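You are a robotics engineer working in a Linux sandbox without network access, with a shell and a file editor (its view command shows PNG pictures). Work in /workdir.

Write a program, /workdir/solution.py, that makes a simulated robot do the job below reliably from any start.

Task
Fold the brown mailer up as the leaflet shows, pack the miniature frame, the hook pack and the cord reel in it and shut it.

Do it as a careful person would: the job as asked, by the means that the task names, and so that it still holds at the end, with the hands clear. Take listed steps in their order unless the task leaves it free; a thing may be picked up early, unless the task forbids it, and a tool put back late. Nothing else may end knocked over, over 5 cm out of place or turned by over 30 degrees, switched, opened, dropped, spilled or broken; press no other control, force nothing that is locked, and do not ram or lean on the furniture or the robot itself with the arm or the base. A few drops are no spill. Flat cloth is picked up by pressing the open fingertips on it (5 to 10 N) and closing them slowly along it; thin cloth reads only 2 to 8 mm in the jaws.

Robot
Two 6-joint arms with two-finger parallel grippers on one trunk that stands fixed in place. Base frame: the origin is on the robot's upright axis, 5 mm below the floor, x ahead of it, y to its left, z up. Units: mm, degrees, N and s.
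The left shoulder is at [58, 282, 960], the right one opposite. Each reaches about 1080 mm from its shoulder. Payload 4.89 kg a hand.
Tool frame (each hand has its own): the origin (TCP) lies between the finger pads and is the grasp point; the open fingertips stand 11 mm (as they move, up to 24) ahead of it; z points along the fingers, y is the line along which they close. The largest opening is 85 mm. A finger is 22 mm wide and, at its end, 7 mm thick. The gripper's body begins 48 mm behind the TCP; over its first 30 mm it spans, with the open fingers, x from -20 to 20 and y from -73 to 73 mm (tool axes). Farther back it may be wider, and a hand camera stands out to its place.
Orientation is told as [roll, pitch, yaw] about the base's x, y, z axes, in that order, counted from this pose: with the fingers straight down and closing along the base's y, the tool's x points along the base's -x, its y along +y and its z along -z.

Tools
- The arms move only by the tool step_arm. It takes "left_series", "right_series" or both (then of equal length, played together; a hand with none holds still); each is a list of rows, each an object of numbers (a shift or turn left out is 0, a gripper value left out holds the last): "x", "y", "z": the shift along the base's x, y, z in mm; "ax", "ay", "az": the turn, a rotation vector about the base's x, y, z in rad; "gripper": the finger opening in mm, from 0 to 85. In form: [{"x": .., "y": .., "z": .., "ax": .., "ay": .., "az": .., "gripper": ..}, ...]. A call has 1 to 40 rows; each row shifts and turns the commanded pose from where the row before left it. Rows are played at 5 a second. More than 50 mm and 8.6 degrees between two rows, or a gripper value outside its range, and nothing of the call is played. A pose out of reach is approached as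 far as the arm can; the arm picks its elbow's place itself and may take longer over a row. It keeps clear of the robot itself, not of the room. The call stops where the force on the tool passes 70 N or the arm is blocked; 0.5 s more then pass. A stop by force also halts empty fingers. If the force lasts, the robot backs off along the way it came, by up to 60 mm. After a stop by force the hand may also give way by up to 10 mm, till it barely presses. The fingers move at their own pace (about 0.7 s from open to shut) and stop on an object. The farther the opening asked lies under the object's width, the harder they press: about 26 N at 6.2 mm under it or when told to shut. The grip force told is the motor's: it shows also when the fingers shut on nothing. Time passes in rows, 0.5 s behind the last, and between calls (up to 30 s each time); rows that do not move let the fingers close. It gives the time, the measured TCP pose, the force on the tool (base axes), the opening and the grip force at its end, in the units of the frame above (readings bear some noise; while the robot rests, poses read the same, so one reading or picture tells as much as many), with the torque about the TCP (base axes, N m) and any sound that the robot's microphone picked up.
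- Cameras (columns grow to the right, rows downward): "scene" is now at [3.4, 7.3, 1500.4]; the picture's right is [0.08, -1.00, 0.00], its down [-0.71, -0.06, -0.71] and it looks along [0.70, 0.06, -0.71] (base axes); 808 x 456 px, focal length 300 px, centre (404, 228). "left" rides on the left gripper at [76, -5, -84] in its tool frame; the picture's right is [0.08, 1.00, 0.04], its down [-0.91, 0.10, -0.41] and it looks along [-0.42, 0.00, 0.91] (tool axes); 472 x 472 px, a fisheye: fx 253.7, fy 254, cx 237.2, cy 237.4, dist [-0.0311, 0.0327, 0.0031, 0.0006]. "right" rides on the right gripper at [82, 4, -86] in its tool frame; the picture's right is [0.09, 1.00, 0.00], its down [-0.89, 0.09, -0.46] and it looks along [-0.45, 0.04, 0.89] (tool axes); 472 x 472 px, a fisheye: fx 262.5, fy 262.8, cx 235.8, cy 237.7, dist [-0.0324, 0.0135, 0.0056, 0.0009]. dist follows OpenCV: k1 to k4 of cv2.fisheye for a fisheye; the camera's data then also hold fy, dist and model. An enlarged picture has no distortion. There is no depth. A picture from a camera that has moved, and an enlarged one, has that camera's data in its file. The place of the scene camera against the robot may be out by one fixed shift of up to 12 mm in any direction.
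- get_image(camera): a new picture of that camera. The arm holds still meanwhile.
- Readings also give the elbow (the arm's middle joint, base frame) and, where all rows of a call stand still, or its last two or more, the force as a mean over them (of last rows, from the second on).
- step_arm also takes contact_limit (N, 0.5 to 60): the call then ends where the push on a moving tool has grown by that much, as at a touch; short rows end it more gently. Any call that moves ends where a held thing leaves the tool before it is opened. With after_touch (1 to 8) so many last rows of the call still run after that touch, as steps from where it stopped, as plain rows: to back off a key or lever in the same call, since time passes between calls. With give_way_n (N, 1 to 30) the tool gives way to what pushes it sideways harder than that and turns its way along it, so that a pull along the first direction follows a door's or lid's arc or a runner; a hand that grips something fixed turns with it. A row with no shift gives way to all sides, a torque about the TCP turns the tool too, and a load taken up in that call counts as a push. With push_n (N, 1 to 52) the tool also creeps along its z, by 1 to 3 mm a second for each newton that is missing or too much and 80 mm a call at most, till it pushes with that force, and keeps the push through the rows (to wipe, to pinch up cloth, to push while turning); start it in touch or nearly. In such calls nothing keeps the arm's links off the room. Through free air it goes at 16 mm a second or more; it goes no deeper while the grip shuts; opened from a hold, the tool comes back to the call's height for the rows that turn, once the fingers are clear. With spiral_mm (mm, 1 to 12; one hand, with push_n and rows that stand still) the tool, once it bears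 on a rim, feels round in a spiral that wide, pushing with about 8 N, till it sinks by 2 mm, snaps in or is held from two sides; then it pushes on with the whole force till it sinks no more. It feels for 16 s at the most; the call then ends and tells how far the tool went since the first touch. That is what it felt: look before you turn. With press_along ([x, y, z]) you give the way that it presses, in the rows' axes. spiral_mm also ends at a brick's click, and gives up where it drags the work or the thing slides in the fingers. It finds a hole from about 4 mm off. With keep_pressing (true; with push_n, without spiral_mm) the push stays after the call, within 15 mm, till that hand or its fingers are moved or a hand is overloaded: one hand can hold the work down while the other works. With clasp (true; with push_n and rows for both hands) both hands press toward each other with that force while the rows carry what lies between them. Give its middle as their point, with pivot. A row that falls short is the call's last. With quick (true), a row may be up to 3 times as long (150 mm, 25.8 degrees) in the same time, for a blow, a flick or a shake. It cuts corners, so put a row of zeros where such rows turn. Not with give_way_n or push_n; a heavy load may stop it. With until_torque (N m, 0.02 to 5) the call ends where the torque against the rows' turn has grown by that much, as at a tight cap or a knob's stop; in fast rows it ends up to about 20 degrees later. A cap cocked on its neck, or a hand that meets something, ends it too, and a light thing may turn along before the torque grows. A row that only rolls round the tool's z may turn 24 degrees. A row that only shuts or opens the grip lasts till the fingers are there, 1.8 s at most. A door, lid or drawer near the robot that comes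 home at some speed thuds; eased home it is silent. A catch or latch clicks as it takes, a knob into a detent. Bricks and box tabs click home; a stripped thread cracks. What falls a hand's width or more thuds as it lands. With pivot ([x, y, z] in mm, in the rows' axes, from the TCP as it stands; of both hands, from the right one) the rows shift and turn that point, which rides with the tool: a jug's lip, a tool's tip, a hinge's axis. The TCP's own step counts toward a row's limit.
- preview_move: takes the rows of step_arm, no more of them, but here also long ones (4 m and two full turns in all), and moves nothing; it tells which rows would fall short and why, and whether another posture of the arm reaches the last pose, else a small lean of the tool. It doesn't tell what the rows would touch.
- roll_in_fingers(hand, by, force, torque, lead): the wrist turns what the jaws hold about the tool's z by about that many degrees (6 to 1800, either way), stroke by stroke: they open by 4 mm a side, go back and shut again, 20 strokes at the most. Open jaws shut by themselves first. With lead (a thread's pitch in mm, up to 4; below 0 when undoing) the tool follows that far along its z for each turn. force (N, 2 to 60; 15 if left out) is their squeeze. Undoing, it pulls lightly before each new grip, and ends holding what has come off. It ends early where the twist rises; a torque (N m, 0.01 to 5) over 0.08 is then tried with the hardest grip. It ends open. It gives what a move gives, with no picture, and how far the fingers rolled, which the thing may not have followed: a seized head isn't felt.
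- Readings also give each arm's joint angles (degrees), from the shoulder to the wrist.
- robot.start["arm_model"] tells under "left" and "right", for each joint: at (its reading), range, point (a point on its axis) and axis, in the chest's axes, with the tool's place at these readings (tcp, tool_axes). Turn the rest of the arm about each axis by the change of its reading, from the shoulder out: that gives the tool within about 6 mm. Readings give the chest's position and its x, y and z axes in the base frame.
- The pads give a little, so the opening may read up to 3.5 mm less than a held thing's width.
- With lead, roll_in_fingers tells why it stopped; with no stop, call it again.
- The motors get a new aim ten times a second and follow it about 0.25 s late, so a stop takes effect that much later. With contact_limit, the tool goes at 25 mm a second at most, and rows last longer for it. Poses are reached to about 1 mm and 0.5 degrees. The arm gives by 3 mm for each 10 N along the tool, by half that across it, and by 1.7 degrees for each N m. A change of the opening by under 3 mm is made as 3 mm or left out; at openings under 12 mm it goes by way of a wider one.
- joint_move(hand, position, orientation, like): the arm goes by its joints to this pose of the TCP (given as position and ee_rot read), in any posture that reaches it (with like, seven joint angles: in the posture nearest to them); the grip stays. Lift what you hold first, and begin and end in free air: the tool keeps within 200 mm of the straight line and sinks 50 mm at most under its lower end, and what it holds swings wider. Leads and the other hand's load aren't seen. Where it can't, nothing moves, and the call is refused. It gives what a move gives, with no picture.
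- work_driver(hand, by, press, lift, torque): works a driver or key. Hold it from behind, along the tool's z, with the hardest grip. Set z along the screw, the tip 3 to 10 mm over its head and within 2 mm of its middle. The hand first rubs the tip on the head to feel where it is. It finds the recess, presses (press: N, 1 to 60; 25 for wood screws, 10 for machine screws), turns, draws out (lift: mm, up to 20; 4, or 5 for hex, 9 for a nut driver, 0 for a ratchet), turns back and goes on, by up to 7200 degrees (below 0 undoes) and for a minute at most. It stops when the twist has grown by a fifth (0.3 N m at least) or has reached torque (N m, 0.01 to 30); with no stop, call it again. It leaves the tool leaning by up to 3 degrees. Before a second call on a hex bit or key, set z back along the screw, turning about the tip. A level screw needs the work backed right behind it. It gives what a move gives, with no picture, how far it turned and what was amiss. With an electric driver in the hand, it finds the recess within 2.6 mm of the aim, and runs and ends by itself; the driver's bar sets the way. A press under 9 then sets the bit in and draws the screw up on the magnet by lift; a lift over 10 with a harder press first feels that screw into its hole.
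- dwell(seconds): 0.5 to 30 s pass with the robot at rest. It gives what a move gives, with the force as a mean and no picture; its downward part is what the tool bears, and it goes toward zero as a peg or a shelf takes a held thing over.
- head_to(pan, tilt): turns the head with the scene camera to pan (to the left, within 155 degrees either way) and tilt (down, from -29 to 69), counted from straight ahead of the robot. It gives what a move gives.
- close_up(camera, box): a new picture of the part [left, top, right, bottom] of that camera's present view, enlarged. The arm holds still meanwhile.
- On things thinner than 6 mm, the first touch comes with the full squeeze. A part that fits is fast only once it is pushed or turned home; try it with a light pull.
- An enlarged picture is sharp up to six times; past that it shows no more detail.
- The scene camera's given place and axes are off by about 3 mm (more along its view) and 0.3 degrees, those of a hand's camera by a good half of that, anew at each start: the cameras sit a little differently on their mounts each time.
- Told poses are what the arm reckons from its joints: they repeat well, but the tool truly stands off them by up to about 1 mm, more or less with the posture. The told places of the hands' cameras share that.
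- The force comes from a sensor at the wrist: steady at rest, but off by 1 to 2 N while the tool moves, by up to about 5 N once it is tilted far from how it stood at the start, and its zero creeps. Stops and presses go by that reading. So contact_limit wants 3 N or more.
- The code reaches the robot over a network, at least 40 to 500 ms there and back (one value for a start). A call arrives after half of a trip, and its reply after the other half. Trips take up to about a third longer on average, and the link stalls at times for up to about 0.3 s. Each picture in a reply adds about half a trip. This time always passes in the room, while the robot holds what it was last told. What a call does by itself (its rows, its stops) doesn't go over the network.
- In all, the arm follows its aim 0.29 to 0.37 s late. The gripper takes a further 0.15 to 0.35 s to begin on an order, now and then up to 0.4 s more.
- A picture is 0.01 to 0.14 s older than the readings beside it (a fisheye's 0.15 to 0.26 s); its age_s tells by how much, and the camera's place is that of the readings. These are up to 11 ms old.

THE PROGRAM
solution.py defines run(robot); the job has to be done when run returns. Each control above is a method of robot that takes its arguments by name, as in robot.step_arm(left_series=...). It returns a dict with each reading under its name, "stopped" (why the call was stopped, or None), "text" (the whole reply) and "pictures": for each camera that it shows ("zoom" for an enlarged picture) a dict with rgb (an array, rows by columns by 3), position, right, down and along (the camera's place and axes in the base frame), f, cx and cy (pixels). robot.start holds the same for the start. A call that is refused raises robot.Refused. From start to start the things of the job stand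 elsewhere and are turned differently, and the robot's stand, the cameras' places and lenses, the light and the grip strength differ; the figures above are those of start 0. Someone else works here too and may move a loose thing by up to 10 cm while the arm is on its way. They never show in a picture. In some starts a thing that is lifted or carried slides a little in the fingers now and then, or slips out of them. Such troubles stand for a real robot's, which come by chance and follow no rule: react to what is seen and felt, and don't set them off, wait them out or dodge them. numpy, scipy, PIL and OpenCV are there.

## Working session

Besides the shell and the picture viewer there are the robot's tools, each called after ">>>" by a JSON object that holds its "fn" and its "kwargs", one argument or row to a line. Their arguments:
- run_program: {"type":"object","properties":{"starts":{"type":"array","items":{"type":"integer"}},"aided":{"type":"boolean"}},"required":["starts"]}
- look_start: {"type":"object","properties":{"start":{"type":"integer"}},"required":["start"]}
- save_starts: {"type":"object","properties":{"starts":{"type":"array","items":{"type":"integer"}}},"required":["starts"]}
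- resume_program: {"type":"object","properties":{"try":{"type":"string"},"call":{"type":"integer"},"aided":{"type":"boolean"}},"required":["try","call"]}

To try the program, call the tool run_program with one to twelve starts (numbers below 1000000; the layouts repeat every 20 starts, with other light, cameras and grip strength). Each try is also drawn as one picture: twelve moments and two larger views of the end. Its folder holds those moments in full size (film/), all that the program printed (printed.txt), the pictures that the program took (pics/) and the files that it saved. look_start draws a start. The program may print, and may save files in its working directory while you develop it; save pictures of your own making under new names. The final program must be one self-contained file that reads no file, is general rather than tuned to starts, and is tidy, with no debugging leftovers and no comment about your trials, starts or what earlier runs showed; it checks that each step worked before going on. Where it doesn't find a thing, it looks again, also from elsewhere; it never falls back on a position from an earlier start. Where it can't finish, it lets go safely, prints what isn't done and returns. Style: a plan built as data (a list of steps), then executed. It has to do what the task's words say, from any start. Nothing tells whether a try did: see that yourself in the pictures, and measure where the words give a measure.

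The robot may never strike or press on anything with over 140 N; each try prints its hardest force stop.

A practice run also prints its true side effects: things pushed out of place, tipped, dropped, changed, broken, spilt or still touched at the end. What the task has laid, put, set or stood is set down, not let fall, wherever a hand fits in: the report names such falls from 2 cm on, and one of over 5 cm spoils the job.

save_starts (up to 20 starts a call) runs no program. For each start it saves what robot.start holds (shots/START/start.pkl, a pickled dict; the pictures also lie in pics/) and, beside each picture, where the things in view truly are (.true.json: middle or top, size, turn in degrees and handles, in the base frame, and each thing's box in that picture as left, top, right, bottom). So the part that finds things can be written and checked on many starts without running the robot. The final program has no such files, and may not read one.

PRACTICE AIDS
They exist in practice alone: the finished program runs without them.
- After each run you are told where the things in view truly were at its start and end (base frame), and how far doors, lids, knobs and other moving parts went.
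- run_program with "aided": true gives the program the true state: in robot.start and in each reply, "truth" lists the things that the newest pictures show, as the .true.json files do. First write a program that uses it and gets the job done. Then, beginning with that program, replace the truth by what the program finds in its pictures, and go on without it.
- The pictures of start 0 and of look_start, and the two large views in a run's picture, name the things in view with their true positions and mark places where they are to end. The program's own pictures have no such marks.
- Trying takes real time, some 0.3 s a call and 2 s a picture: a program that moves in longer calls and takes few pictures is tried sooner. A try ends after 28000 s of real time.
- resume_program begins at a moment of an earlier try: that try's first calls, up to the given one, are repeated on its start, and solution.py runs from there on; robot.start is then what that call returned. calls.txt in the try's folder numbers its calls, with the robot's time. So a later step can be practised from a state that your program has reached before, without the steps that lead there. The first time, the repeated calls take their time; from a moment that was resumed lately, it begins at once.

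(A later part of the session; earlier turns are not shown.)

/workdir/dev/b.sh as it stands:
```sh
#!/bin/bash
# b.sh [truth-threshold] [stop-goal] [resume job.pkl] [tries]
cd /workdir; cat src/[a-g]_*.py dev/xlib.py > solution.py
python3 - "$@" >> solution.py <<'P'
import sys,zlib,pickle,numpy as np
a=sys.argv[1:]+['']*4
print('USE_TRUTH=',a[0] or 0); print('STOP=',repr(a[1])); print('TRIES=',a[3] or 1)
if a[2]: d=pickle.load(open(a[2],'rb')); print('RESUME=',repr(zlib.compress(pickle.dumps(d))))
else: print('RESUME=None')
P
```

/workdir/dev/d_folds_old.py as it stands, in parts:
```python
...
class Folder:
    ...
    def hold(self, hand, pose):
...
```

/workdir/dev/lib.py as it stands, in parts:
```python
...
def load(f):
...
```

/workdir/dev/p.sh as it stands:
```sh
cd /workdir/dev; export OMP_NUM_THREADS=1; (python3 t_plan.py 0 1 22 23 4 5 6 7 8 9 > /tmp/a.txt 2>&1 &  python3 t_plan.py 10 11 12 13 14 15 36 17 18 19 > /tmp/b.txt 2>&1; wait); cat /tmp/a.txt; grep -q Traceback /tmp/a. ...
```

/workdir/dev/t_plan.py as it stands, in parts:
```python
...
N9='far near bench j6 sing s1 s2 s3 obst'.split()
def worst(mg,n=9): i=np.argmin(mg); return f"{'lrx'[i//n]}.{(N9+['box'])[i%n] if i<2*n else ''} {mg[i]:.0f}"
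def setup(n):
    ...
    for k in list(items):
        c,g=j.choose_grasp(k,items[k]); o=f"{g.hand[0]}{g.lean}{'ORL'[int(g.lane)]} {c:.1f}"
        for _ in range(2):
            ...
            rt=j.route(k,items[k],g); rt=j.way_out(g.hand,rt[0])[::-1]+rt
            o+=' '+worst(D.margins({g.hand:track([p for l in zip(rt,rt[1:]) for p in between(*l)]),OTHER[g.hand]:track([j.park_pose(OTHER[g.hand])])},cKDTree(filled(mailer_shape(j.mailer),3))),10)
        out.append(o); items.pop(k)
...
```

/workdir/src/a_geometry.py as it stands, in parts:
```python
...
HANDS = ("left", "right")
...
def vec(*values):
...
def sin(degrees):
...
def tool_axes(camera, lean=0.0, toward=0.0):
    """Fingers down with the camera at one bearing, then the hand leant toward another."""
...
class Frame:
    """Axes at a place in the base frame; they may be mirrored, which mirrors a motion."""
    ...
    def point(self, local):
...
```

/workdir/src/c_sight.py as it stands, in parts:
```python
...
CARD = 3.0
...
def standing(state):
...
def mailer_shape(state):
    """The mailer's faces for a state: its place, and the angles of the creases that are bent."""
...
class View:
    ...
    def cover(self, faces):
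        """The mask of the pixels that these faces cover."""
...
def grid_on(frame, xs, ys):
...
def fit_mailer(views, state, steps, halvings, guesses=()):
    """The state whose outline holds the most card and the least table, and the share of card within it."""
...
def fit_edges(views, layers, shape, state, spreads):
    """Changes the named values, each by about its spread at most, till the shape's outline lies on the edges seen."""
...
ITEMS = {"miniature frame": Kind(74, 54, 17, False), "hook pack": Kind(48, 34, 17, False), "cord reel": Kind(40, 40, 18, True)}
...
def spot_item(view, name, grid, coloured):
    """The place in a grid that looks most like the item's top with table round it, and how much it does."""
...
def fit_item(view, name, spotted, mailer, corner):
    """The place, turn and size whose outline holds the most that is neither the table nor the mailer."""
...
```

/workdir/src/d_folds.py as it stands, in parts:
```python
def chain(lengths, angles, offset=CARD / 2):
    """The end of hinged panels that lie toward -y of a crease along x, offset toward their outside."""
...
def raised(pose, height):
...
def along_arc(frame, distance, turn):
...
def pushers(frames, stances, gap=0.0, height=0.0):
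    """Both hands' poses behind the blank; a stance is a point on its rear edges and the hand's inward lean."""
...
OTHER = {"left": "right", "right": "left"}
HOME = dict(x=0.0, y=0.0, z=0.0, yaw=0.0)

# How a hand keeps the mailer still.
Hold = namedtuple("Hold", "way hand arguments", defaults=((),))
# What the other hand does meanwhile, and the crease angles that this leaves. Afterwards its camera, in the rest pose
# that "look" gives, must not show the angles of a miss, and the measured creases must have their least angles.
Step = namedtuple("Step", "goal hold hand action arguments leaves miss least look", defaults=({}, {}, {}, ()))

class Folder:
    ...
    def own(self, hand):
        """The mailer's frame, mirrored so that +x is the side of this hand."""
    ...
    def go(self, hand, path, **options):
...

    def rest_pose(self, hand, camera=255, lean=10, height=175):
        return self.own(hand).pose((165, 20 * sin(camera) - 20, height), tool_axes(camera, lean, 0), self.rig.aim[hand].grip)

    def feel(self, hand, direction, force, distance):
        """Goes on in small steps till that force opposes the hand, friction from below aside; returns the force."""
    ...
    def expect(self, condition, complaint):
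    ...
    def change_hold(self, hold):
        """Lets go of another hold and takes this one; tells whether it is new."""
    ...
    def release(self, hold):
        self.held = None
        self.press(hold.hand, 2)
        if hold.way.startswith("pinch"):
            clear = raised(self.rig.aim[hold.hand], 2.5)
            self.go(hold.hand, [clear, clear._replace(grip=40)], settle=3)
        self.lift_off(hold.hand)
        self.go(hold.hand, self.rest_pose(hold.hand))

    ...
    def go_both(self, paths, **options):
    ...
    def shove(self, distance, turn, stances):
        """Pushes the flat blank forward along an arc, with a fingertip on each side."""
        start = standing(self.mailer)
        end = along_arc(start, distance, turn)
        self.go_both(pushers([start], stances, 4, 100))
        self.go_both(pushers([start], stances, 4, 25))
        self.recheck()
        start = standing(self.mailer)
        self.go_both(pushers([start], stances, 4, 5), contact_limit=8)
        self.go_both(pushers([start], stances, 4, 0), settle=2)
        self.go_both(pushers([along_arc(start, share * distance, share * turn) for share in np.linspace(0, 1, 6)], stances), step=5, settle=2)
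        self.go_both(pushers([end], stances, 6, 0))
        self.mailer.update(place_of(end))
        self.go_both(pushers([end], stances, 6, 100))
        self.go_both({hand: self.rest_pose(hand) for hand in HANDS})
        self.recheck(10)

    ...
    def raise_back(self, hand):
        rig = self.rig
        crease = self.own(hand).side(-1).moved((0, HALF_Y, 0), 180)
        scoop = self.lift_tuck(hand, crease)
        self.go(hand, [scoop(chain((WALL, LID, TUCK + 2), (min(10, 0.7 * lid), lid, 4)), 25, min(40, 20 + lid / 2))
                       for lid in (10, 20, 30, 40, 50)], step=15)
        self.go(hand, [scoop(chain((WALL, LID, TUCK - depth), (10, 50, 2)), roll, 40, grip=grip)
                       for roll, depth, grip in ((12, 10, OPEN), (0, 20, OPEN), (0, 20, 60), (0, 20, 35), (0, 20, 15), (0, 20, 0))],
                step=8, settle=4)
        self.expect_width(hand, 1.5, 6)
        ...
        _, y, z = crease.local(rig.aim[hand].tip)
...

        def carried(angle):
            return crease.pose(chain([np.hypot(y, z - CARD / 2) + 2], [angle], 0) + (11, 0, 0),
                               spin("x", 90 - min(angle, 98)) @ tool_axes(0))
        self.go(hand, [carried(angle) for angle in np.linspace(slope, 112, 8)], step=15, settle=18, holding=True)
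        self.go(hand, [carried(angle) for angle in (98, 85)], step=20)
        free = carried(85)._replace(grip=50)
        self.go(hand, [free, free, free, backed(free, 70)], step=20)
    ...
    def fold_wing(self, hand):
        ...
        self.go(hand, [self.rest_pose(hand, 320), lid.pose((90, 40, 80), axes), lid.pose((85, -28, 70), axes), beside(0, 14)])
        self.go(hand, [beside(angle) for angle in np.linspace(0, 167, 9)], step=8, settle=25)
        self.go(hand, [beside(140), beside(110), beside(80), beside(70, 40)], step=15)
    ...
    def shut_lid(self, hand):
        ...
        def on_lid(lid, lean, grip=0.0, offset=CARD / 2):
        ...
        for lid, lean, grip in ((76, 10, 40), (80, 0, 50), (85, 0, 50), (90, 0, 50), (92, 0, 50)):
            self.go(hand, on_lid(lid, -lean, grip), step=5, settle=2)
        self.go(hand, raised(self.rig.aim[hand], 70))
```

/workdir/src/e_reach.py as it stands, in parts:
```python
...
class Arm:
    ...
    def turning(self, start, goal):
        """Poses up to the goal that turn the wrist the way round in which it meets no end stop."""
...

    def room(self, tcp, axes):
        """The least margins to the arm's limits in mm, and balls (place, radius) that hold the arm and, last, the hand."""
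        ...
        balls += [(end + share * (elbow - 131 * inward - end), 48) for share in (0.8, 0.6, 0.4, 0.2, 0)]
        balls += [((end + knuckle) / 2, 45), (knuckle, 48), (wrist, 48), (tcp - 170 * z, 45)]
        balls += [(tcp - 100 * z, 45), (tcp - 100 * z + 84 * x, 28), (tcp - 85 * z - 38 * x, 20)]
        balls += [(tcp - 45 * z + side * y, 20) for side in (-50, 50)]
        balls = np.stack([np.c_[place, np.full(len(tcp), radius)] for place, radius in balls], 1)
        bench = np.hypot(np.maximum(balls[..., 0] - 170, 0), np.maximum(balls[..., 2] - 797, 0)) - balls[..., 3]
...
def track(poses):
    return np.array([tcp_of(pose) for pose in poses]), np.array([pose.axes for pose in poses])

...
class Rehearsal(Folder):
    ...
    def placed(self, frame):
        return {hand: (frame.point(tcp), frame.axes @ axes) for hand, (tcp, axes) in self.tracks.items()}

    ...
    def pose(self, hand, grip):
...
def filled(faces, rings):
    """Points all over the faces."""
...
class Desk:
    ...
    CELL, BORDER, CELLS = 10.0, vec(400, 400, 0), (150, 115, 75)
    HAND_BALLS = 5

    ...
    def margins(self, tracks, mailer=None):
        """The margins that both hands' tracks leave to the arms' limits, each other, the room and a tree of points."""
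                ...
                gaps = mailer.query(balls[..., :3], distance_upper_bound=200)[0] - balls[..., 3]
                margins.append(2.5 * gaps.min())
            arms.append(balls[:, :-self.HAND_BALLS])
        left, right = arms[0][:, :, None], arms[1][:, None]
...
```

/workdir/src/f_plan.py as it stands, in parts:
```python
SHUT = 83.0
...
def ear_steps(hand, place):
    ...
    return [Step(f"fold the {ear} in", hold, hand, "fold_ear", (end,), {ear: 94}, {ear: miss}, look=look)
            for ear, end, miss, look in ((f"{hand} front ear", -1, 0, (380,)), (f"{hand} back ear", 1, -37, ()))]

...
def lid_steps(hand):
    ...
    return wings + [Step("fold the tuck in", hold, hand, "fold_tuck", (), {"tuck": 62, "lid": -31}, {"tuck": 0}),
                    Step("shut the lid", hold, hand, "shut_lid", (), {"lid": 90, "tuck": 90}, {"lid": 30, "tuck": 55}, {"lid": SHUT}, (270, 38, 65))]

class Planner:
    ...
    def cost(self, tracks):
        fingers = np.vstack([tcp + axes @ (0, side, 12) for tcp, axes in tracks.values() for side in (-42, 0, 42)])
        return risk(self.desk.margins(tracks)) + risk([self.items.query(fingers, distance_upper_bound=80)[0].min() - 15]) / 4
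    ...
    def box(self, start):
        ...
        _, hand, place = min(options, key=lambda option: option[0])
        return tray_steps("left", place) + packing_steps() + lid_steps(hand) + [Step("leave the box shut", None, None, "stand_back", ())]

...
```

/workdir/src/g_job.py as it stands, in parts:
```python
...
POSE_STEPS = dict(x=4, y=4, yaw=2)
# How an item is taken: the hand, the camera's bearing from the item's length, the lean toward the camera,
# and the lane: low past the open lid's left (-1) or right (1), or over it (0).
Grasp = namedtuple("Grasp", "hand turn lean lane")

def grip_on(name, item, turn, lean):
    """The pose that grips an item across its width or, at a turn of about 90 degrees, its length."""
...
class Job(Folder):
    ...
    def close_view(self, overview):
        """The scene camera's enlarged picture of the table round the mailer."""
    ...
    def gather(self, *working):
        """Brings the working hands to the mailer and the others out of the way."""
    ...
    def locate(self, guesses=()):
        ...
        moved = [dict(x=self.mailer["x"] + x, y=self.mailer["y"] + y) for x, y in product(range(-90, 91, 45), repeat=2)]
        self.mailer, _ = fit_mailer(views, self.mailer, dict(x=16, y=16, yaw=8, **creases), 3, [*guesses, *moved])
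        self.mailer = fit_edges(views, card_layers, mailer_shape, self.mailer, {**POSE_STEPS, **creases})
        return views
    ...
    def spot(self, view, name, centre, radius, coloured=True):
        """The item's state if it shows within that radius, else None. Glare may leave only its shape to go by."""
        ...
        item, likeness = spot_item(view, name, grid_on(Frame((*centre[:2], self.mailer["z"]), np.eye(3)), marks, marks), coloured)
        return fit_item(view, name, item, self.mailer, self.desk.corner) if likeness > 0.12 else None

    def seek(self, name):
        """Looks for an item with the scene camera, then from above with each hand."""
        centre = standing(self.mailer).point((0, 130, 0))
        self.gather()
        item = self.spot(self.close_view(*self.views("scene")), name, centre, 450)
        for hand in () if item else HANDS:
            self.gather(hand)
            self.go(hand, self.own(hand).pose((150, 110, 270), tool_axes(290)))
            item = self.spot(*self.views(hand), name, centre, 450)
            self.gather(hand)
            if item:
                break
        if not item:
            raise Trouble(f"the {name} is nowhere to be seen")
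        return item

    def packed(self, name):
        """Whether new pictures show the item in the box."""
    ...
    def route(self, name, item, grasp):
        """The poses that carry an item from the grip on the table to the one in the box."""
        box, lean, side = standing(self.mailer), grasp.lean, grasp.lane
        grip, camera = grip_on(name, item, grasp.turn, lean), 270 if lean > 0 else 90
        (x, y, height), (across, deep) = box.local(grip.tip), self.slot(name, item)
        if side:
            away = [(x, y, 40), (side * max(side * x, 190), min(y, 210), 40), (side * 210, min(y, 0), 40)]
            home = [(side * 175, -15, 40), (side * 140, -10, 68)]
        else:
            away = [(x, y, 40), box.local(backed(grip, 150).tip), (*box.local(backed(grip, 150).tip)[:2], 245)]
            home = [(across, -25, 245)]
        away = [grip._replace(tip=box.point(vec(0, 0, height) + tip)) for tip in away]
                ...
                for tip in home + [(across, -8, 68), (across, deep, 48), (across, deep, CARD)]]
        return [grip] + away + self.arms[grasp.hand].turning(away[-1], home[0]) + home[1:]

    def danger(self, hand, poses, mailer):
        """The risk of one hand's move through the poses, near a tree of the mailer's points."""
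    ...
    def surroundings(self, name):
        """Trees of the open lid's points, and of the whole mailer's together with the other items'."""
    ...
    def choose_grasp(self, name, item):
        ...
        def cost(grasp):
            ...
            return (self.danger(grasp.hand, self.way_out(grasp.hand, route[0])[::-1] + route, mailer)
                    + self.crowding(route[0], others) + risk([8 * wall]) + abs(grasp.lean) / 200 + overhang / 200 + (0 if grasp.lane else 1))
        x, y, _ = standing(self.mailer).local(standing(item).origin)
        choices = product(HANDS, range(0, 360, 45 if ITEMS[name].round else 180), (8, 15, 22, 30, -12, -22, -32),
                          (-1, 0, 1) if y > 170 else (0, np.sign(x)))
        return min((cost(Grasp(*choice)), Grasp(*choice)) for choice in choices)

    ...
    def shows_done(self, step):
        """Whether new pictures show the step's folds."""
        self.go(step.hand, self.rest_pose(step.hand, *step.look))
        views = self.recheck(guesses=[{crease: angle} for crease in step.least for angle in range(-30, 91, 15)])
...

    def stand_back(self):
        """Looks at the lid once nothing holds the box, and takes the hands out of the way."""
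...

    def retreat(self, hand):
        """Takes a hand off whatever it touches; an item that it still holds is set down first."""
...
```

View /workdir/dev/m.png

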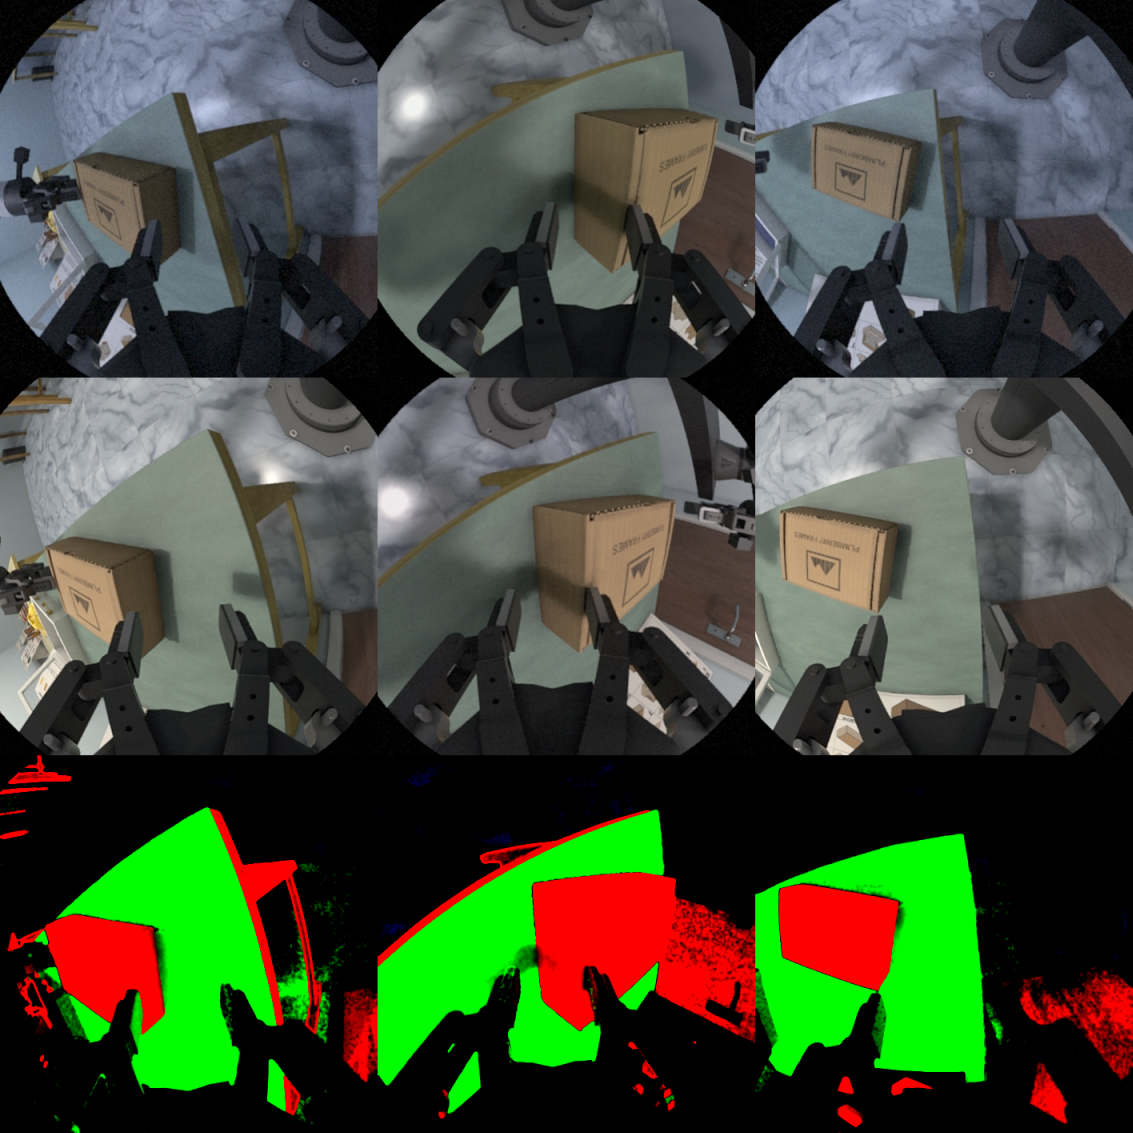

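```bash
cd /workdir/dev; cat > /tmp/t.py <<'E'
import sys; sys.path.insert(0,'/workdir/dev')
from lib import *
for f in glob.glob('/workdir/runs/04[24]_*'):
    for g in sorted(glob.glob(f+'/v[34]*.pkl'))[::-1]:
        q=pickle.load(open(g,'rb'))
        if q['goal']=='shut the lid' and 'shows_done' in q['why'] and 'right' in g:
            d=load(g); v=d['view']; m=cv2.erode(v.cover(mailer_shape({**d['mailer'],'lid':90,'tuck':90})),np.ones((9,9)))>0
            o=(cv2.dilate(m.astype('u1'),np.ones((25,25)))==0)&(v.card>.5); o[:180]=0; o[:,:330]=0; m&=v.card>.5
            p=lambda k:' '.join(str(np.percentile(a[k],(3,50,97)).round(2)) for a in(v.red,v.yellow,v.red-v.yellow)) if k.sum()>500 else ''
            print(f[-2:],p(m),'|',p(o)); break
E
python3 /tmp/t.py
```

```text
45 [0.26 0.32 0.35] [0.23 0.29 0.38] [-0.12  0.03  0.09] | [0.26 0.4  0.46] [0.03 0.05 0.09] [0.16 0.35 0.4 ]
44 [0.26 0.34 0.36] [0.09 0.13 0.2 ] [0.07 0.22 0.25] | [0.27 0.33 0.38] [0.03 0.11 0.2 ] [0.16 0.2  0.35]
40 [0.31 0.37 0.39] [0.19 0.24 0.32] [-0.    0.13  0.19] | [0.31 0.41 0.47] [0.03 0.06 0.11] [0.22 0.36 0.4 ]
42 [0.26 0.34 0.36] [0.16 0.22 0.27] [0.   0.13 0.18] | [0.31 0.4  0.44] [0.03 0.05 0.21] [0.18 0.35 0.4 ]
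53 [0.24 0.31 0.34] [0.17 0.21 0.32] [-0.08  0.1   0.15] | [0.3  0.32 0.34] [0.03 0.04 0.07] [0.24 0.27 0.3 ]
55 [0.28 0.34 0.36] [0.14 0.17 0.24] [0.05 0.17 0.21] | [0.24 0.36 0.4 ] [0.03 0.04 0.09] [0.16 0.32 0.37]
43 [0.24 0.3  0.32] [0.13 0.17 0.24] [0.   0.14 0.18] | 
54 [0.32 0.38 0.41] [0.21 0.27 0.35] [-0.03  0.12  0.18] | [0.29 0.42 0.48] [0.03 0.05 0.13] [0.2  0.36 0.43]
45 [0.26 0.32 0.35] [0.23 0.29 0.38] [-0.12  0.03  0.09] | [0.24 0.39 0.46] [0.03 0.05 0.1 ] [0.15 0.35 0.4 ]
47 [0.26 0.35 0.38] [0.12 0.16 0.32] [-0.06  0.18  0.23] | [0.25 0.36 0.39] [0.04 0.19 0.24] [0.14 0.18 0.22]
```

```bash
cd /workdir/dev && cat > /tmp/t.py <<'E'
import sys; sys.path.insert(0,'/workdir/dev')
from lib import *
for r in sys.argv[1:]:
  out=[]
  for g in sorted(glob.glob(f'/workdir/runs/044_start{r}/v*.pkl')):
    n=int(g.split('/')[-1][1:4])
    if 'scene' in g and n>3 or n in(20,21):
        d=load(g); v=d['view']
        if 'scene' in g and v.picture['f']<350: continue
        c=standing(d['mailer']).point((0,130,0)); marks=np.arange(-510,511,2.5); o=''
        for k in ITEMS:
            it,l=spot_item(v,k,grid_on(Frame((*c[:2],d['truth']['brown mailer']['foot_top_z'][0]),np.eye(3)),marks,marks),True)
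            o+=f" {l:.2f}"+('' if k in d['truth'] and np.linalg.norm((standing(it).origin-d['truth'][k]['centre'])[:2])<25 else 'x')
        out.append(f"{n}{g.split('_')[-1][0]}"+o)
  print(r,' | '.join(out))
E
export OMP_NUM_THREADS=1; python3 /tmp/t.py 46 42 40 43 > /tmp/a.txt & python3 /tmp/t.py 47 49 45 55 ; wait; cat /tmp/a.txt
```

```text
47 4s 0.71 0.79 0.65 | 20r 0.38x 0.50 0.26 | 287s 0.68 0.17 0.11x
49 4s 0.81 0.81 0.76 | 20r 0.38x 0.81 0.25 | 304s 0.88 0.06x 0.06 | 305s 0.74 0.01x 0.76
45 4s 0.86 0.88 0.75 | 20r 0.45x 0.00x 0.05x
55 4s 0.82 0.79 0.73 | 20r 0.39x 0.88 0.05x
46 4s 0.83 0.87 0.68 | 20r 0.66 0.81 0.40 | 306s 0.57x 0.23x 0.04x | 307s 0.56x 0.19x 0.05x | 323s 0.56x 0.24x 0.04x | 324s 0.56x 0.20x 0.05x
42 4s 0.87 0.48 0.77 | 20r 0.79 0.70 0.81 | 345s 0.55x 0.37 0.77
40 4s 0.87 0.89 0.47 | 20r 0.39x 0.04x 0.12
43 4s 0.73 0.80 0.71 | 20r 0.54x 0.70 0.43
```

```bash
cd /workdir && cat > /tmp/ed.py <<'E'
class F:
    def __init__(s,n): s.p='/workdir/'+n; s.s=open(s.p).read()
    def __call__(s,a,b):
        assert s.s.count(a)==1,(a,s.s.count(a)); s.s=s.s.replace(a,b)
    def between(s,a,z,b):
        assert s.s.count(a)==1,(a,s.s.count(a)); i=s.s.index(a); j=s.s.index(z,i+len(a)); s.s=s.s[:i]+b+s.s[j:]
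    def save(s): open(s.p,'w').write(s.s)
E
cp /tmp/ed.py dev/ed.py; cat > /tmp/e2.py <<'E'
from ed import F
d=F('src/d_folds.py')
d('''        self.go_both(pushers([start], stances, 4, 0), settle=2)
        self.go_both(pushers([along_arc(start, share * distance, share * turn) for share in np.linspace(0, 1, 6)], stances), step=5, settle=2)
''','''        paths = pushers([along_arc(start, share * distance, share * turn) for share in np.linspace(0, 1, 6)], stances)
        for hand, path in paths.items():
            bearing = self.feel(hand, vec(0, 0, -1), 2, 12)
            paths[hand] = [raised(pose, self.rig.aim[hand].tip[2] - pose.tip[2] + (bearing - 5) / 3) for pose in path]
        self.go_both(paths, step=5, settle=2)
''')
d('''            self.go(hold.hand, [clear, clear._replace(grip=40)], settle=3)
''','''            self.go(hold.hand, [clear] + [clear._replace(grip=14)] * 4 + [raised(clear, 8)._replace(grip=40)], settle=3)
''')
d('''        def carried(angle):
            return crease.pose(chain([np.hypot(y, z - CARD / 2) + 2], [angle], 0) + (11, 0, 0),''','''        def carried(angle, slack=-2):
            return crease.pose(chain([np.hypot(y, z - CARD / 2) - slack], [angle], 0) + (11, 0, 0),''')
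d('''[carried(angle) for angle in (98, 85)], step=20)
        free = carried(85)._replace''','''[carried(angle, 3) for angle in (98, 85)], step=20)
        free = carried(85, 3)._replace''')
d("np.linspace(0, 167, 9)","np.linspace(0, 161, 9)")
d('''            self.go(hand, on_lid(lid, -lean, grip), step=5, settle=2)
        self.go(hand, raised(self.rig.aim[hand], 70))
''','''            self.go(hand, on_lid(lid, -lean, grip), step=5, settle=2)
        self.expect(self.rig.pose(hand, 50).tip[2] < on_lid(86, 0).tip[2], "something keeps the lid from going down")
        self.go(hand, [raised(self.rig.aim[hand], 70), self.rest_pose(hand)])
        self.change_hold(None)
''')
d('''    def rest_pose(self, hand, camera=255, lean=10, height=175):
        return self.own(hand).pose((165, 20 * sin(camera) - 20, height), tool_axes(camera, lean, 0), self.rig.aim[hand].grip)''','''    def rest_pose(self, hand, camera=REST_CAMERA):
        return self.own(hand).pose((165, 20 * sin(camera) - 20, 175), tool_axes(camera, 10, 0), self.rig.aim[hand].grip)''')
d('''HOME = dict(x=0.0, y=0.0, z=0.0, yaw=0.0)
''','''HOME = dict(x=0.0, y=0.0, z=0.0, yaw=0.0)
REST_CAMERA = 255
''')
d('''Afterwards its camera, in the rest pose
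# that "look" gives, must not''','''Afterwards its camera, turned to the
# bearing "look", must not''')
d("defaults=({}, {}, {}, ()))","defaults=({}, {}, {}, REST_CAMERA))")
d("self.rest_pose(step.hand, *step.look)","self.rest_pose(step.hand, step.look)")
e=F('src/e_reach.py')
e("def room(self, tcp, axes):","def room(self, tcp, axes, grip):")
e('''        balls += [((end + knuckle) / 2, 45), (knuckle, 48), (wrist, 48), (tcp - 170 * z, 45)]
''','''        balls += [(end - 22 * inward, 48), (knuckle - 18 * link, 48), (wrist - 18 * z, 48)]
        balls += [((end + knuckle) / 2, 45), (knuckle, 48), (wrist, 48), (tcp - 170 * z, 45)]
''')
e('''        balls += [(tcp - 45 * z + side * y, 20) for side in (-50, 50)]
''','''        balls += [(tcp + along * z + side * (grip[:, None] / 2 + out) * y, radius)
                  for side in (-1, 1) for along, out, radius in ((-45, 24, 20), (8, 4, 14))]
''')
e("np.array([pose.axes for pose in poses])","np.array([pose.axes for pose in poses]), np.array([pose.grip for pose in poses])")
e("{hand: (frame.point(tcp), frame.axes @ axes) for hand, (tcp, axes) in","{hand: (frame.point(tcp), frame.axes @ axes, grip) for hand, (tcp, axes, grip) in")
e("HAND_BALLS = 5","HAND_BALLS = 7")
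e("                margins.append(2.5 * gaps.min())\n","                margins += [gaps[:, :-self.HAND_BALLS].min() - 25, 2.5 * gaps.min()]\n")
f=F('src/f_plan.py')
f('''((f"{hand} front ear", -1, 0, (380,)), (f"{hand} back ear", 1, -37, ()))''','''((f"{hand} front ear", -1, 0, 380), (f"{hand} back ear", 1, -37, REST_CAMERA))''')
f('''{"lid": SHUT}, (270, 38, 65))''','''{"lid": SHUT})''')
f("for tcp, axes in tracks.values()","for tcp, axes, _ in tracks.values()")
f('''[Step("leave the box shut", None, None, "stand_back", ())]''','''[Step("take the hands away", None, None, "gather", ())]''')
g=F('src/g_job.py')
g("self.rest_pose(step.hand, *step.look)","self.rest_pose(step.hand, step.look)")
g.between("    def stand_back(self):","    def retreat","")
g('''# and the lane: low past the open lid's left (-1) or right (1), or over it (0).
Grasp = namedtuple("Grasp", "hand turn lean lane")''','''# the lane: past the open lid's left (-1) or right (1), or over it (0), and how high it is carried there.
Grasp = namedtuple("Grasp", "hand turn lean lane lift")''')
g('''        box, lean, side = standing(self.mailer), grasp.lean, grasp.lane
        grip, camera = grip_on(name, item, grasp.turn, lean), 270 if lean > 0 else 90''','''        box, (hand, turn, lean, side, lift) = standing(self.mailer), grasp
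        grip, camera = grip_on(name, item, turn, lean), 270 if lean > 0 else 90''')
g('''            away = [(x, y, 40), (side * max(side * x, 190), min(y, 210), 40), (side * 210, min(y, 0), 40)]
            home = [(side * 175, -15, 40), (side * 140, -10, 68)]''','''            away = [(x, y, 40), (side * max(side * x, 190), min(y, 210), lift), (side * 210, min(y, 0), lift)]
            home = [(side * 175, -15, lift), (side * 140, -10, 68)]''')
g("[:2], 245)]\n            home = [(across, -25, 245)]","[:2], lift)]\n            home = [(across, -25, lift)]")
g("self.arms[grasp.hand].turning(away[-1], home[0])","self.arms[hand].turning(away[-1], home[0])")
g('''+ overhang / 200 + (0 if grasp.lane else 1))''','''+ overhang / 200 + (grasp.lift - 40) / 200)''')
g('''        choices = product(HANDS, range(0, 360, 45 if ITEMS[name].round else 180), (8, 15, 22, 30, -12, -22, -32),
                          (-1, 0, 1) if y > 170 else (0, np.sign(x)))
        return min((cost(Grasp(*choice)), Grasp(*choice)) for choice in choices)''','''        lanes = [*product((-1, 1) if y > 170 else (np.sign(x),), (40, 100)), (0, 245)]
        holds = product(HANDS, range(0, 360, 45 if ITEMS[name].round else 180), (8, 15, 22, 30, -12, -22, -32))
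        return min((cost(grasp), grasp) for grasp in (Grasp(*hold, *lane) for hold, lane in product(holds, lanes)))''')
g('''        self.mailer, _ = fit_mailer(views, self.mailer, dict(x=16, y=16, yaw=8, **creases), 3, [*guesses, *moved])
        self.mailer = fit_edges(views, card_layers, mailer_shape, self.mailer, {**POSE_STEPS, **creases})''','''        rough, match = fit_mailer(views, self.mailer, dict(x=16, y=16, yaw=8, **creases), 3, [*guesses, *moved])
        self.expect(match > 0.5, "the mailer does not show in the pictures")
        self.mailer = fit_edges(views, card_layers, mailer_shape, rough, {**POSE_STEPS, **creases})''')
g("return fit_item(view, name, item, self.mailer, self.desk.corner) if likeness > 0.12 else None",'''return dict(fit_item(view, name, item, self.mailer, self.desk.corner), likeness=likeness) if likeness > 0.12 else None''')
g.between("    def seek(self, name):","    def packed",'''    def seek(self, name):
        """Looks for an item with the scene camera and from above with each hand, and takes the best likeness."""
        self.gather()
        views = [self.close_view(*self.views("scene"))]
        for hand in HANDS:
            self.gather(hand)
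            lookouts = [[self.rest_pose(hand), self.own(hand).pose((140, deep, 270), tool_axes(290))] for deep in (170, 100, 30)]
            self.go(hand, min(lookouts, key=lambda way: max(self.danger(hand, way, None), 0.2)))
            views += self.views(hand)
            self.gather(hand)
        seen = [self.spot(view, name, standing(self.mailer).point((0, 130, 0)), 450) for view in views]
        self.expect(any(seen), f"the {name} is nowhere to be seen")
        return max(filter(None, seen), key=itemgetter("likeness"))

''')
t=F('dev/t_plan.py')
t("(N9+['box'])","(N9+['armbox','box'])")
t("cKDTree(filled(mailer_shape(j.mailer),3))),10)","j.surroundings(k)[0]),11)")
t.s=t.s.replace("{'ORL'[int(g.lane)]}","{'ORL'[int(g.lane)]}{'^'*(g.lift==100)}")
for x in(d,e,f,g,t): x.save()
E
cd /tmp && python3 e2.py && cd /workdir && bash dev/p.sh && time K=1 bash dev/p.sh
```

```text
0 9 70 20 [(172, 0), (153, 24)] r.obst 12 it102 | l0 l.obst 73 [307  48] 6 | r180 x. 71 | l0 x. 16 [221 107] -20
1 4 110 -10 [(172, 0), (172, 0)] l.obst 140 it28 | l0 l.obst 71 [147  54] -27 | r360 x. 71 | l0 x. 26 [201 129] -40
22 3 110 -10 [(172, 0), (172, 0)] r.obst 81 it63 | l0 r.bench 70 [130  48] -32 | r360 x. 71 | l0 x. 26 [184 129] -40
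23 6 80 15 [(172, 0), (153, 24)] r.obst 72 it68 | l0 l.obst 64 [229  58] 8 | r180 r.s1 69 | l0 x. 26 [143 129] -30
4 9 120 10 [(172, 0), (172, 24)] r.obst 64 it49 | l0 r.j6 58 [300  51] 28 | r180 r.s1 48 | l0 x. 26 [242 107] -20
5 9 90 5 [(172, 0), (172, 24)] r.obst 48 it62 | l0 l.far 3 [303  69] 12 | r180 x. 71 | l0 r.far 16 [133 107] -20
6 7 40 -10 [(172, 0), (172, 0)] l.bench 137 it39 | r0 x. 27 [213  68] -13 | l360 x. 14 | r0 x. 23 [267 107] -20
7 9 40 -10 [(172, 0), (153, 12)] r.obst 61 it41 | l0 l.obst 68 [293  66] 14 | r180 r.s1 65 | r0 x. 26 [263 129] -50
8 8 70 15 [(172, 0), (153, 0)] r.obst 104 it28 | l0 l.far 40 [274  48] 12 | r180 r.s1 59 | r0 x. 22 [132 107] -10
9 9 70 10 [(172, 0), (172, 0)] r.obst 92 it60 | l0 r.j6 31 [277  63] 21 | r180 r.s1 30 | r0 x. 26 [247 129] -30
10 7 40 10 [(172, 0), (172, 24)] r.obst 52 it37 | r0 r.obst 36 [243  61] -16 | l360 l.s1 41 | l0 x. 26 [185 107] 10
11 9 70 -10 [(172, 0), (153, 24)] r.obst 43 it34 | l0 l.obst 78 [332  56] 14 | r180 x. 71 | l0 x. 26 [218 129] -50
12 7 20 5 [(172, 0), (153, 24)] r.obst 34 it143 | l0 l.obst 68 [277  52] 5 | r180 r.s1 66 | l0 l.obst 17 [219 129] -30
13 7 60 -5 [(172, 0), (172, 24)] r.obst 54 it50 | r0 r.far 35 [252  55] -12 | l360 x. 71 | l0 x. 26 [222  85] 0
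14 6 70 20 [(172, 0), (172, 0)] r.obst 63 it35 | l0 l.obst 55 [229  65] 3 | r180 r.s1 60 | l0 x. 22 [171 107] -10
15 10 60 10 [(172, 0), (102, 0)] r.obst 59 it27 | l0 l.far 32 [330  63] 12 | r180 x. 71 | r0 x. 24 [188 107] -20
36 6 50 5 [(172, 0), (153, 0)] r.obst 110 it40 | r0 l.bench 50 [215  76] -13 | r360 r.bench 3 | l0 x. 26 [157 151] 0
17 9 110 -15 [(172, 0), (153, 0)] r.obst 90 it29 | l0 l.obst 59 [329  68] 12 | r180 x. 71 | l0 x. 26 [271 129] -30
18 3 110 -5 [(153, 0), (172, 0)] r.obst 100 it31 | r0 x. 18 [132  47] -31 | l360 l.bench 8 | l0 x. 26 [158 107] -20
19 8 50 -10 [(172, 0), (172, 0)] r.obst 110 it50 | l0 l.obst 59 [280  71] 9 | r180 x. 71 | r0 x. 26 [222 129] -30
0 8 l8L 0.1 | l22L 23.9 >3.7 (6s) r30 l-32L 0.7 l.obst 14 | l8L 0.7 l.obst 12
1 4 l8L 0.1 | r8R 0.3 | r22R 0.5
22 4 l8L 0.2 | r30R 39.5 >4.2 (4s) l32 l8L 2.7 >1.1 (10s) l15 l15L 0.4 | r8R 0.2
23 7 l15L 1.1 >1.3 (3s) l.obst 8 | r-22O 13.1 >3.4 (7s) l15 r22R 1.1 >1.0 (7s) r54 r22R 0.2 | r22L^ 2.3 >2.7 (10s) r.obst 7
4 9 l15L 0.1 | l30L 1.5 >1.9 (3s) l.obst 0 | l22L 1.5 >1.7 (10s) l.armbox 10
5 9 l15L 0.7 l.box 37 | l8L 0.6 | r22R 1.5 >1.9 (15s) r.obst 3
6 6 l8L 0.1 | r30R 0.7 | r8R 0.3
7 8 l15L 0.1 | l15L^ 3.2 >2.0 (4s) l15 l15L 0.6 | r-12L 0.9 r.obst 11
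8 7 r22R 0.9 r.armbox 8 | r8R 0.1 | r22R 0.2
9 8 l15L 0.1 | r8R^ 0.8 r.armbox 14 | r15L^ 1.6 >3.8 (8s) r.obst 0
10 6 l22L 0.5 | r-32R 0.3 | r-12R 0.3
11 9 l8R^ 1.7 >1.7 (10s) l.obst 3 | l8L 0.1 | l15L 0.7
12 9 l8L 0.1 | l8L 1.2 >1.8 (7s) l.armbox 11 | l22L 6.3 >3.8 (10s) l32 r8O 2.0 >1.4 (7s) l30 l-12L 0.6
13 7 l8L 0.4 | r15R^ 0.9 r.obst 13 | r8R 0.1
14 7 l-22L 0.5 | r22L 1.0 >1.6 (7s) r.armbox 17 | r8R 0.1
15 10 l8L 0.4 | r8R 0.1 | r22R 0.2
36 6 l-22O 1.7 >1.2 (4s) l30 r-32R 0.2 | r22R 0.4 | r8R 0.1
17 9 l15L 0.1 | r15R 1.4 >1.8 (3s) r.armbox 18 | l-12L 0.6
18 3 l8L 0.4 | r8R 0.5 | r8R 0.1
19 8 l8L 0.1 | r22R 0.5 | r15R 0.4
real	3m25.782s
user	6m13.609s
sys	0m0.965s
```

```bash
cd /workdir && bash dev/b.sh 0 "" "" 3 && python3 -c "import ast;ast.parse(open('/workdir/solution.py').read())"
```

```text
(no output)
```

>>> {"fn": "run_program", "kwargs": {
  "starts": [41,48,49,51,52,56,57,58,59,47],
  "aided": true
}}

```text
start 41: the program ran to its end; ended at 603 s after 287 calls; force stops 0; side effects: none; picture: runs/045_start41/film.png
truly, at the start (base frame, mm): brown mailer middle [544.0, 87.0, 748.0], turned -55.0 degrees; miniature frame middle [568.0, 310.0, 755.0], turned 67.0 degrees; brown mailer inside top [547.0, 89.0, 750.0], turned -55.0 degrees; hook pack middle [803.0, -60.0, 756.0], turned 104.0 degrees; cord reel middle [820.0, 24.0, 756.0], turned -29.0 degrees; mailer leaflet middle [832.0, 350.0, 880.0], turned -38.0 degrees; brown mailer left lid wing middle [625.0, 261.0, 748.0], turned to 0.0 degrees (shut 90.0, open 0.0); brown mailer right front ear middle [540.0, -50.0, 748.0], turned to -0.0 degrees (shut 90.0, open 0.0); brown mailer right inner wall middle [644.0, -56.0, 748.0], turned to 0.0 degrees (shut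 90.0, open 0.0); brown mailer right wall top middle [627.0, -32.0, 748.0], turned to 0.0 degrees (shut 90.0, open 0.0); brown mailer right outer wall middle [610.0, -8.0, 748.0], turned to -0.0 degrees (shut 90.0, open 0.0); brown mailer tuck flap middle [742.0, 225.0, 748.0], turned to -0.0 degrees (shut 90.0, open 0.0); brown mailer left back ear middle [548.0, 223.0, 748.0], turned to 0.0 degrees (shut 90.0, open 0.0); brown mailer lid middle [679.0, 181.0, 748.0], turned to -0.0 degrees (shut 90.0, open 0.0); brown mailer front wall middle [476.0, 39.0, 748.0], turned to 0.0 degrees (shut 90.0, open 0.0); brown mailer right back ear middle [674.0, 44.0, 748.0], turned to 0.0 degrees (shut 90.0, open 0.0)
truly, at the end (base frame, mm): brown mailer middle [528.0, 59.0, 748.0], turned -77.0 degrees; miniature frame middle [568.0, 310.0, 755.0], turned 67.0 degrees; brown mailer inside top [532.0, 60.0, 750.0], turned -77.0 degrees; hook pack middle [803.0, -60.0, 756.0], turned 104.0 degrees; cord reel middle [820.0, 24.0, 756.0], turned -29.0 degrees; brown mailer left lid wing middle [580.0, 170.0, 854.0], turned to 1.4 degrees (shut 90.0, open 0.0); brown mailer left wall top middle [509.0, 142.0, 801.0], turned to 92.7 degrees (shut 90.0, open 0.0); brown mailer left front ear middle [478.0, 135.0, 774.0], turned to 89.5 degrees (shut 90.0, open 0.0); brown mailer left outer wall middle [508.0, 145.0, 775.0], turned to 89.5 degrees (shut 90.0, open 0.0); brown mailer left inner wall middle [509.0, 138.0, 775.0], turned to 86.6 degrees (shut 90.0, open 0.0); brown mailer left back ear middle [540.0, 149.0, 774.0], turned to 89.5 degrees (shut 90.0, open 0.0); brown mailer lid middle [602.0, 76.0, 853.0], turned to -19.8 degrees (shut 90.0, open 0.0); brown mailer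 tuck flap middle [630.0, 83.0, 925.0], turned to -5.5 degrees (shut 90.0, open 0.0); brown mailer front wall middle [473.0, 46.0, 775.0], turned to 90.0 degrees (shut 90.0, open 0.0); brown mailer back wall middle [583.0, 72.0, 775.0], turned to 89.4 degrees (shut 90.0, open 0.0); brown mailer right wall top middle [547.0, -24.0, 801.0], turned to 92.6 degrees (shut 90.0, open 0.0)
truly, parts that move: brown mailer left lid wing turns from 90 (shut) to 0 (open) degrees: 0 at the start, 0 to 1.5 on the way, 1.4 at the end; brown mailer right front ear turns from 90 (shut) to 0 (open) degrees: -0 at the start, -3.3 to 167.4 on the way, 89.7 at the end; brown mailer right inner wall turns from 90 (shut) to 0 (open) degrees: 0 at the start, 0 to 111.1 on the way, 86.6 at the end; brown mailer right wall top turns from 90 (shut) to 0 (open) degrees: 0 at the start, 0 to 98.5 on the way, 92.6 at the end; brown mailer right outer wall turns from 90 (shut) to 0 (open) degrees: -0 at the start, -0 to 90.6 on the way, 89.5 at the end; brown mailer tuck flap turns from 90 (shut) to 0 (open) degrees: -0 at the start, -18.2 to 4.9 on the way, -5.5 at the end; brown mailer left back ear turns from 90 (shut) to 0 (open) degrees: 0 at the start, -61.9 to 161.6 on the way, 89.5 at the end; brown mailer lid turns from 90 (shut) to 0 (open) degrees: -0 at the start, -48 to 40.6 on the way, -19.8 at the end
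Trying to pack the miniature frame: the miniature frame cannot be reached without knocking something
Trying to pack the miniature frame: the miniature frame cannot be reached without knocking something
Trying to pack the miniature frame: the miniature frame cannot be reached without knocking something
The mailer is not finished. Not done: pack the miniature frame, pack the hook pack, pack the cord reel, fold the left wing in, fold the right wing in, fold the tuck in, shut the lid, take the hands away.

start 48: the program ran to its end; ended at 1022 s after 472 calls; force stops 1, the hardest at 70 N; side effects: none; picture: runs/045_start48/film.png
truly, at the start (base frame, mm): brown mailer middle [571.0, -232.0, 737.0], turned -60.0 degrees; miniature frame middle [636.0, 8.0, 744.0], turned -25.0 degrees; brown mailer inside top [574.0, -230.0, 738.0], turned -60.0 degrees; hook pack middle [771.0, -358.0, 744.0], turned -9.0 degrees; cord reel middle [826.0, -291.0, 744.0], turned 123.0 degrees; brown mailer right front ear middle [556.0, -368.0, 737.0], turned to -0.0 degrees (shut 90.0, open 0.0); brown mailer left lid wing middle [665.0, -65.0, 737.0], turned to 0.0 degrees (shut 90.0, open 0.0); brown mailer right inner wall middle [659.0, -382.0, 737.0], turned to 0.0 degrees (shut 90.0, open 0.0); brown mailer right wall top middle [644.0, -357.0, 737.0], turned to 0.0 degrees (shut 90.0, open 0.0); brown mailer right outer wall middle [629.0, -331.0, 737.0], turned to -0.0 degrees (shut 90.0, open 0.0); brown mailer left back ear middle [586.0, -96.0, 737.0], turned to 0.0 degrees (shut 90.0, open 0.0); left brass clasp middle [691.0, -620.0, 780.0], turned to 80.0 degrees (shut 0.0, open 80.0); brown mailer front wall middle [499.0, -274.0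, 737.0], turned to 0.0 degrees (shut 90.0, open 0.0); brown mailer lid middle [713.0, -149.0, 737.0], turned to -0.0 degrees (shut 90.0, open 0.0); brown mailer tuck flap middle [780.0, -110.0, 737.0], turned to -0.0 degrees (shut 90.0, open 0.0); brown mailer left inner wall middle [483.0, -82.0, 737.0], turned to 0.0 degrees (shut 90.0, open 0.0)
truly, at the end (base frame, mm): brown mailer middle [502.0, -126.0, 737.0], turned -78.0 degrees; miniature frame middle [497.0, -84.0, 747.0], turned -172.0 degrees; brown mailer inside top [505.0, -126.0, 738.0], turned -78.0 degrees; hook pack middle [486.0, -159.0, 747.0], turned 13.0 degrees; cord reel middle [534.0, -145.0, 747.0], turned 135.0 degrees; brown mailer right wall top middle [520.0, -210.0, 790.0], turned to 91.2 degrees (shut 90.0, open 0.0); brown mailer right front ear middle [489.0, -216.0, 762.0], turned to 89.5 degrees (shut 90.0, open 0.0); brown mailer right lid wing middle [517.0, -200.0, 770.0], turned to 95.7 degrees (shut 90.0, open 0.0); brown mailer right outer wall middle [521.0, -213.0, 763.0], turned to 89.5 degrees (shut 90.0, open 0.0); brown mailer right inner wall middle [519.0, -206.0, 764.0], turned to 88.1 degrees (shut 90.0, open 0.0); brown mailer right back ear middle [550.0, -203.0, 762.0], turned to 89.5 degrees (shut 90.0, open 0.0); brown mailer tuck flap middle [449.0, -138.0, 765.0], turned to 89.6 degrees (shut 90.0, open 0.0); brown mailer front wall middle [446.0, -139.0, 763.0], turned to 89.5 degrees (shut 90.0, open 0.0); brown mailer lid middle [502.0, -126.0, 789.0], turned to 89.9 degrees (shut 90.0, open 0.0); door middle [652.0, 690.0, 994.0], turned to 0.0 degrees (shut 0.0, open 100.0); door lever middle [807.0, 446.0, 1016.0], turned to -0.0 degrees (shut 0.0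, open 40.0)
truly, parts that move: brown mailer right front ear turns from 90 (shut) to 0 (open) degrees: -0 at the start, -2.7 to 163.8 on the way, 89.5 at the end; brown mailer left lid wing turns from 90 (shut) to 0 (open) degrees: 0 at the start, 0 to 162 on the way, 94 at the end; brown mailer right inner wall turns from 90 (shut) to 0 (open) degrees: 0 at the start, 0 to 111.6 on the way, 88.1 at the end; brown mailer right wall top turns from 90 (shut) to 0 (open) degrees: 0 at the start, 0 to 98.9 on the way, 91.2 at the end; brown mailer right outer wall turns from 90 (shut) to 0 (open) degrees: -0 at the start, -0 to 90.5 on the way, 89.5 at the end; brown mailer left back ear turns from 90 (shut) to 0 (open) degrees: 0 at the start, -57.1 to 164.8 on the way, 89.5 at the end; left brass clasp turns from 0 (shut) to 80 (open) degrees: 80 at the start, 80 to 80 on the way, 80 at the end; brown mailer front wall turns from 90 (shut) to 0 (open) degrees: 0 at the start, 0 to 135.8 on the way, 89.5 at the end
Trying to slide the mailer to the table's edge: the mailer is not where it should be
Trying to fold the left outer wall up: stopped in row 2 (right hand): the force on the tool passed its limit at 70 N (the readings are from after the stop); the commanded pose is now the measured one
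Trying to shut the lid: the pictures do not show the fold

start 49: the program ran to its end; ended at 864 s after 450 calls; force stops 0; side effects: none; picture: runs/045_start49/film.png
truly, at the start (base frame, mm): brown mailer middle [493.0, -158.0, 736.0], turned -40.0 degrees; miniature frame middle [549.0, 151.0, 743.0], turned 18.0 degrees; brown mailer inside top [496.0, -155.0, 738.0], turned -40.0 degrees; hook pack middle [757.0, -197.0, 744.0], turned -108.0 degrees; cord reel middle [875.0, -167.0, 744.0], turned -24.0 degrees; brown mailer left lid wing middle [526.0, 31.0, 736.0], turned to 0.0 degrees (shut 90.0, open 0.0); brown mailer tuck flap middle [649.0, 27.0, 736.0], turned to -0.0 degrees (shut 90.0, open 0.0); brown mailer lid middle [599.0, -32.0, 736.0], turned to -0.0 degrees (shut 90.0, open 0.0); mailer leaflet middle [807.0, 107.0, 868.0], turned -50.0 degrees; brown mailer right front ear middle [524.0, -291.0, 736.0], turned to -0.0 degrees (shut 90.0, open 0.0); brown mailer left back ear middle [462.0, -25.0, 736.0], turned to 0.0 degrees (shut 90.0, open 0.0); left brass clasp middle [689.0, -435.0, 775.0], turned to 80.0 degrees (shut 0.0, open 80.0); brown mailer back wall middle [547.0, -94.0, 736.0], turned to -0.0 degrees (shut 90.0, open 0.0); brown mailer front wall middle [440.0, -221.0, 736.0], turned to 0.0 degrees (shut 90.0, open 0.0); brown mailer right wall top middle [604.0, -251.0, 736.0], turned to 0.0 degrees (shut 90.0, open 0.0); brown mailer right outer wall middle [581.0, -232.0, 736.0], turned to -0.0 degrees (shut 90.0, open 0.0)
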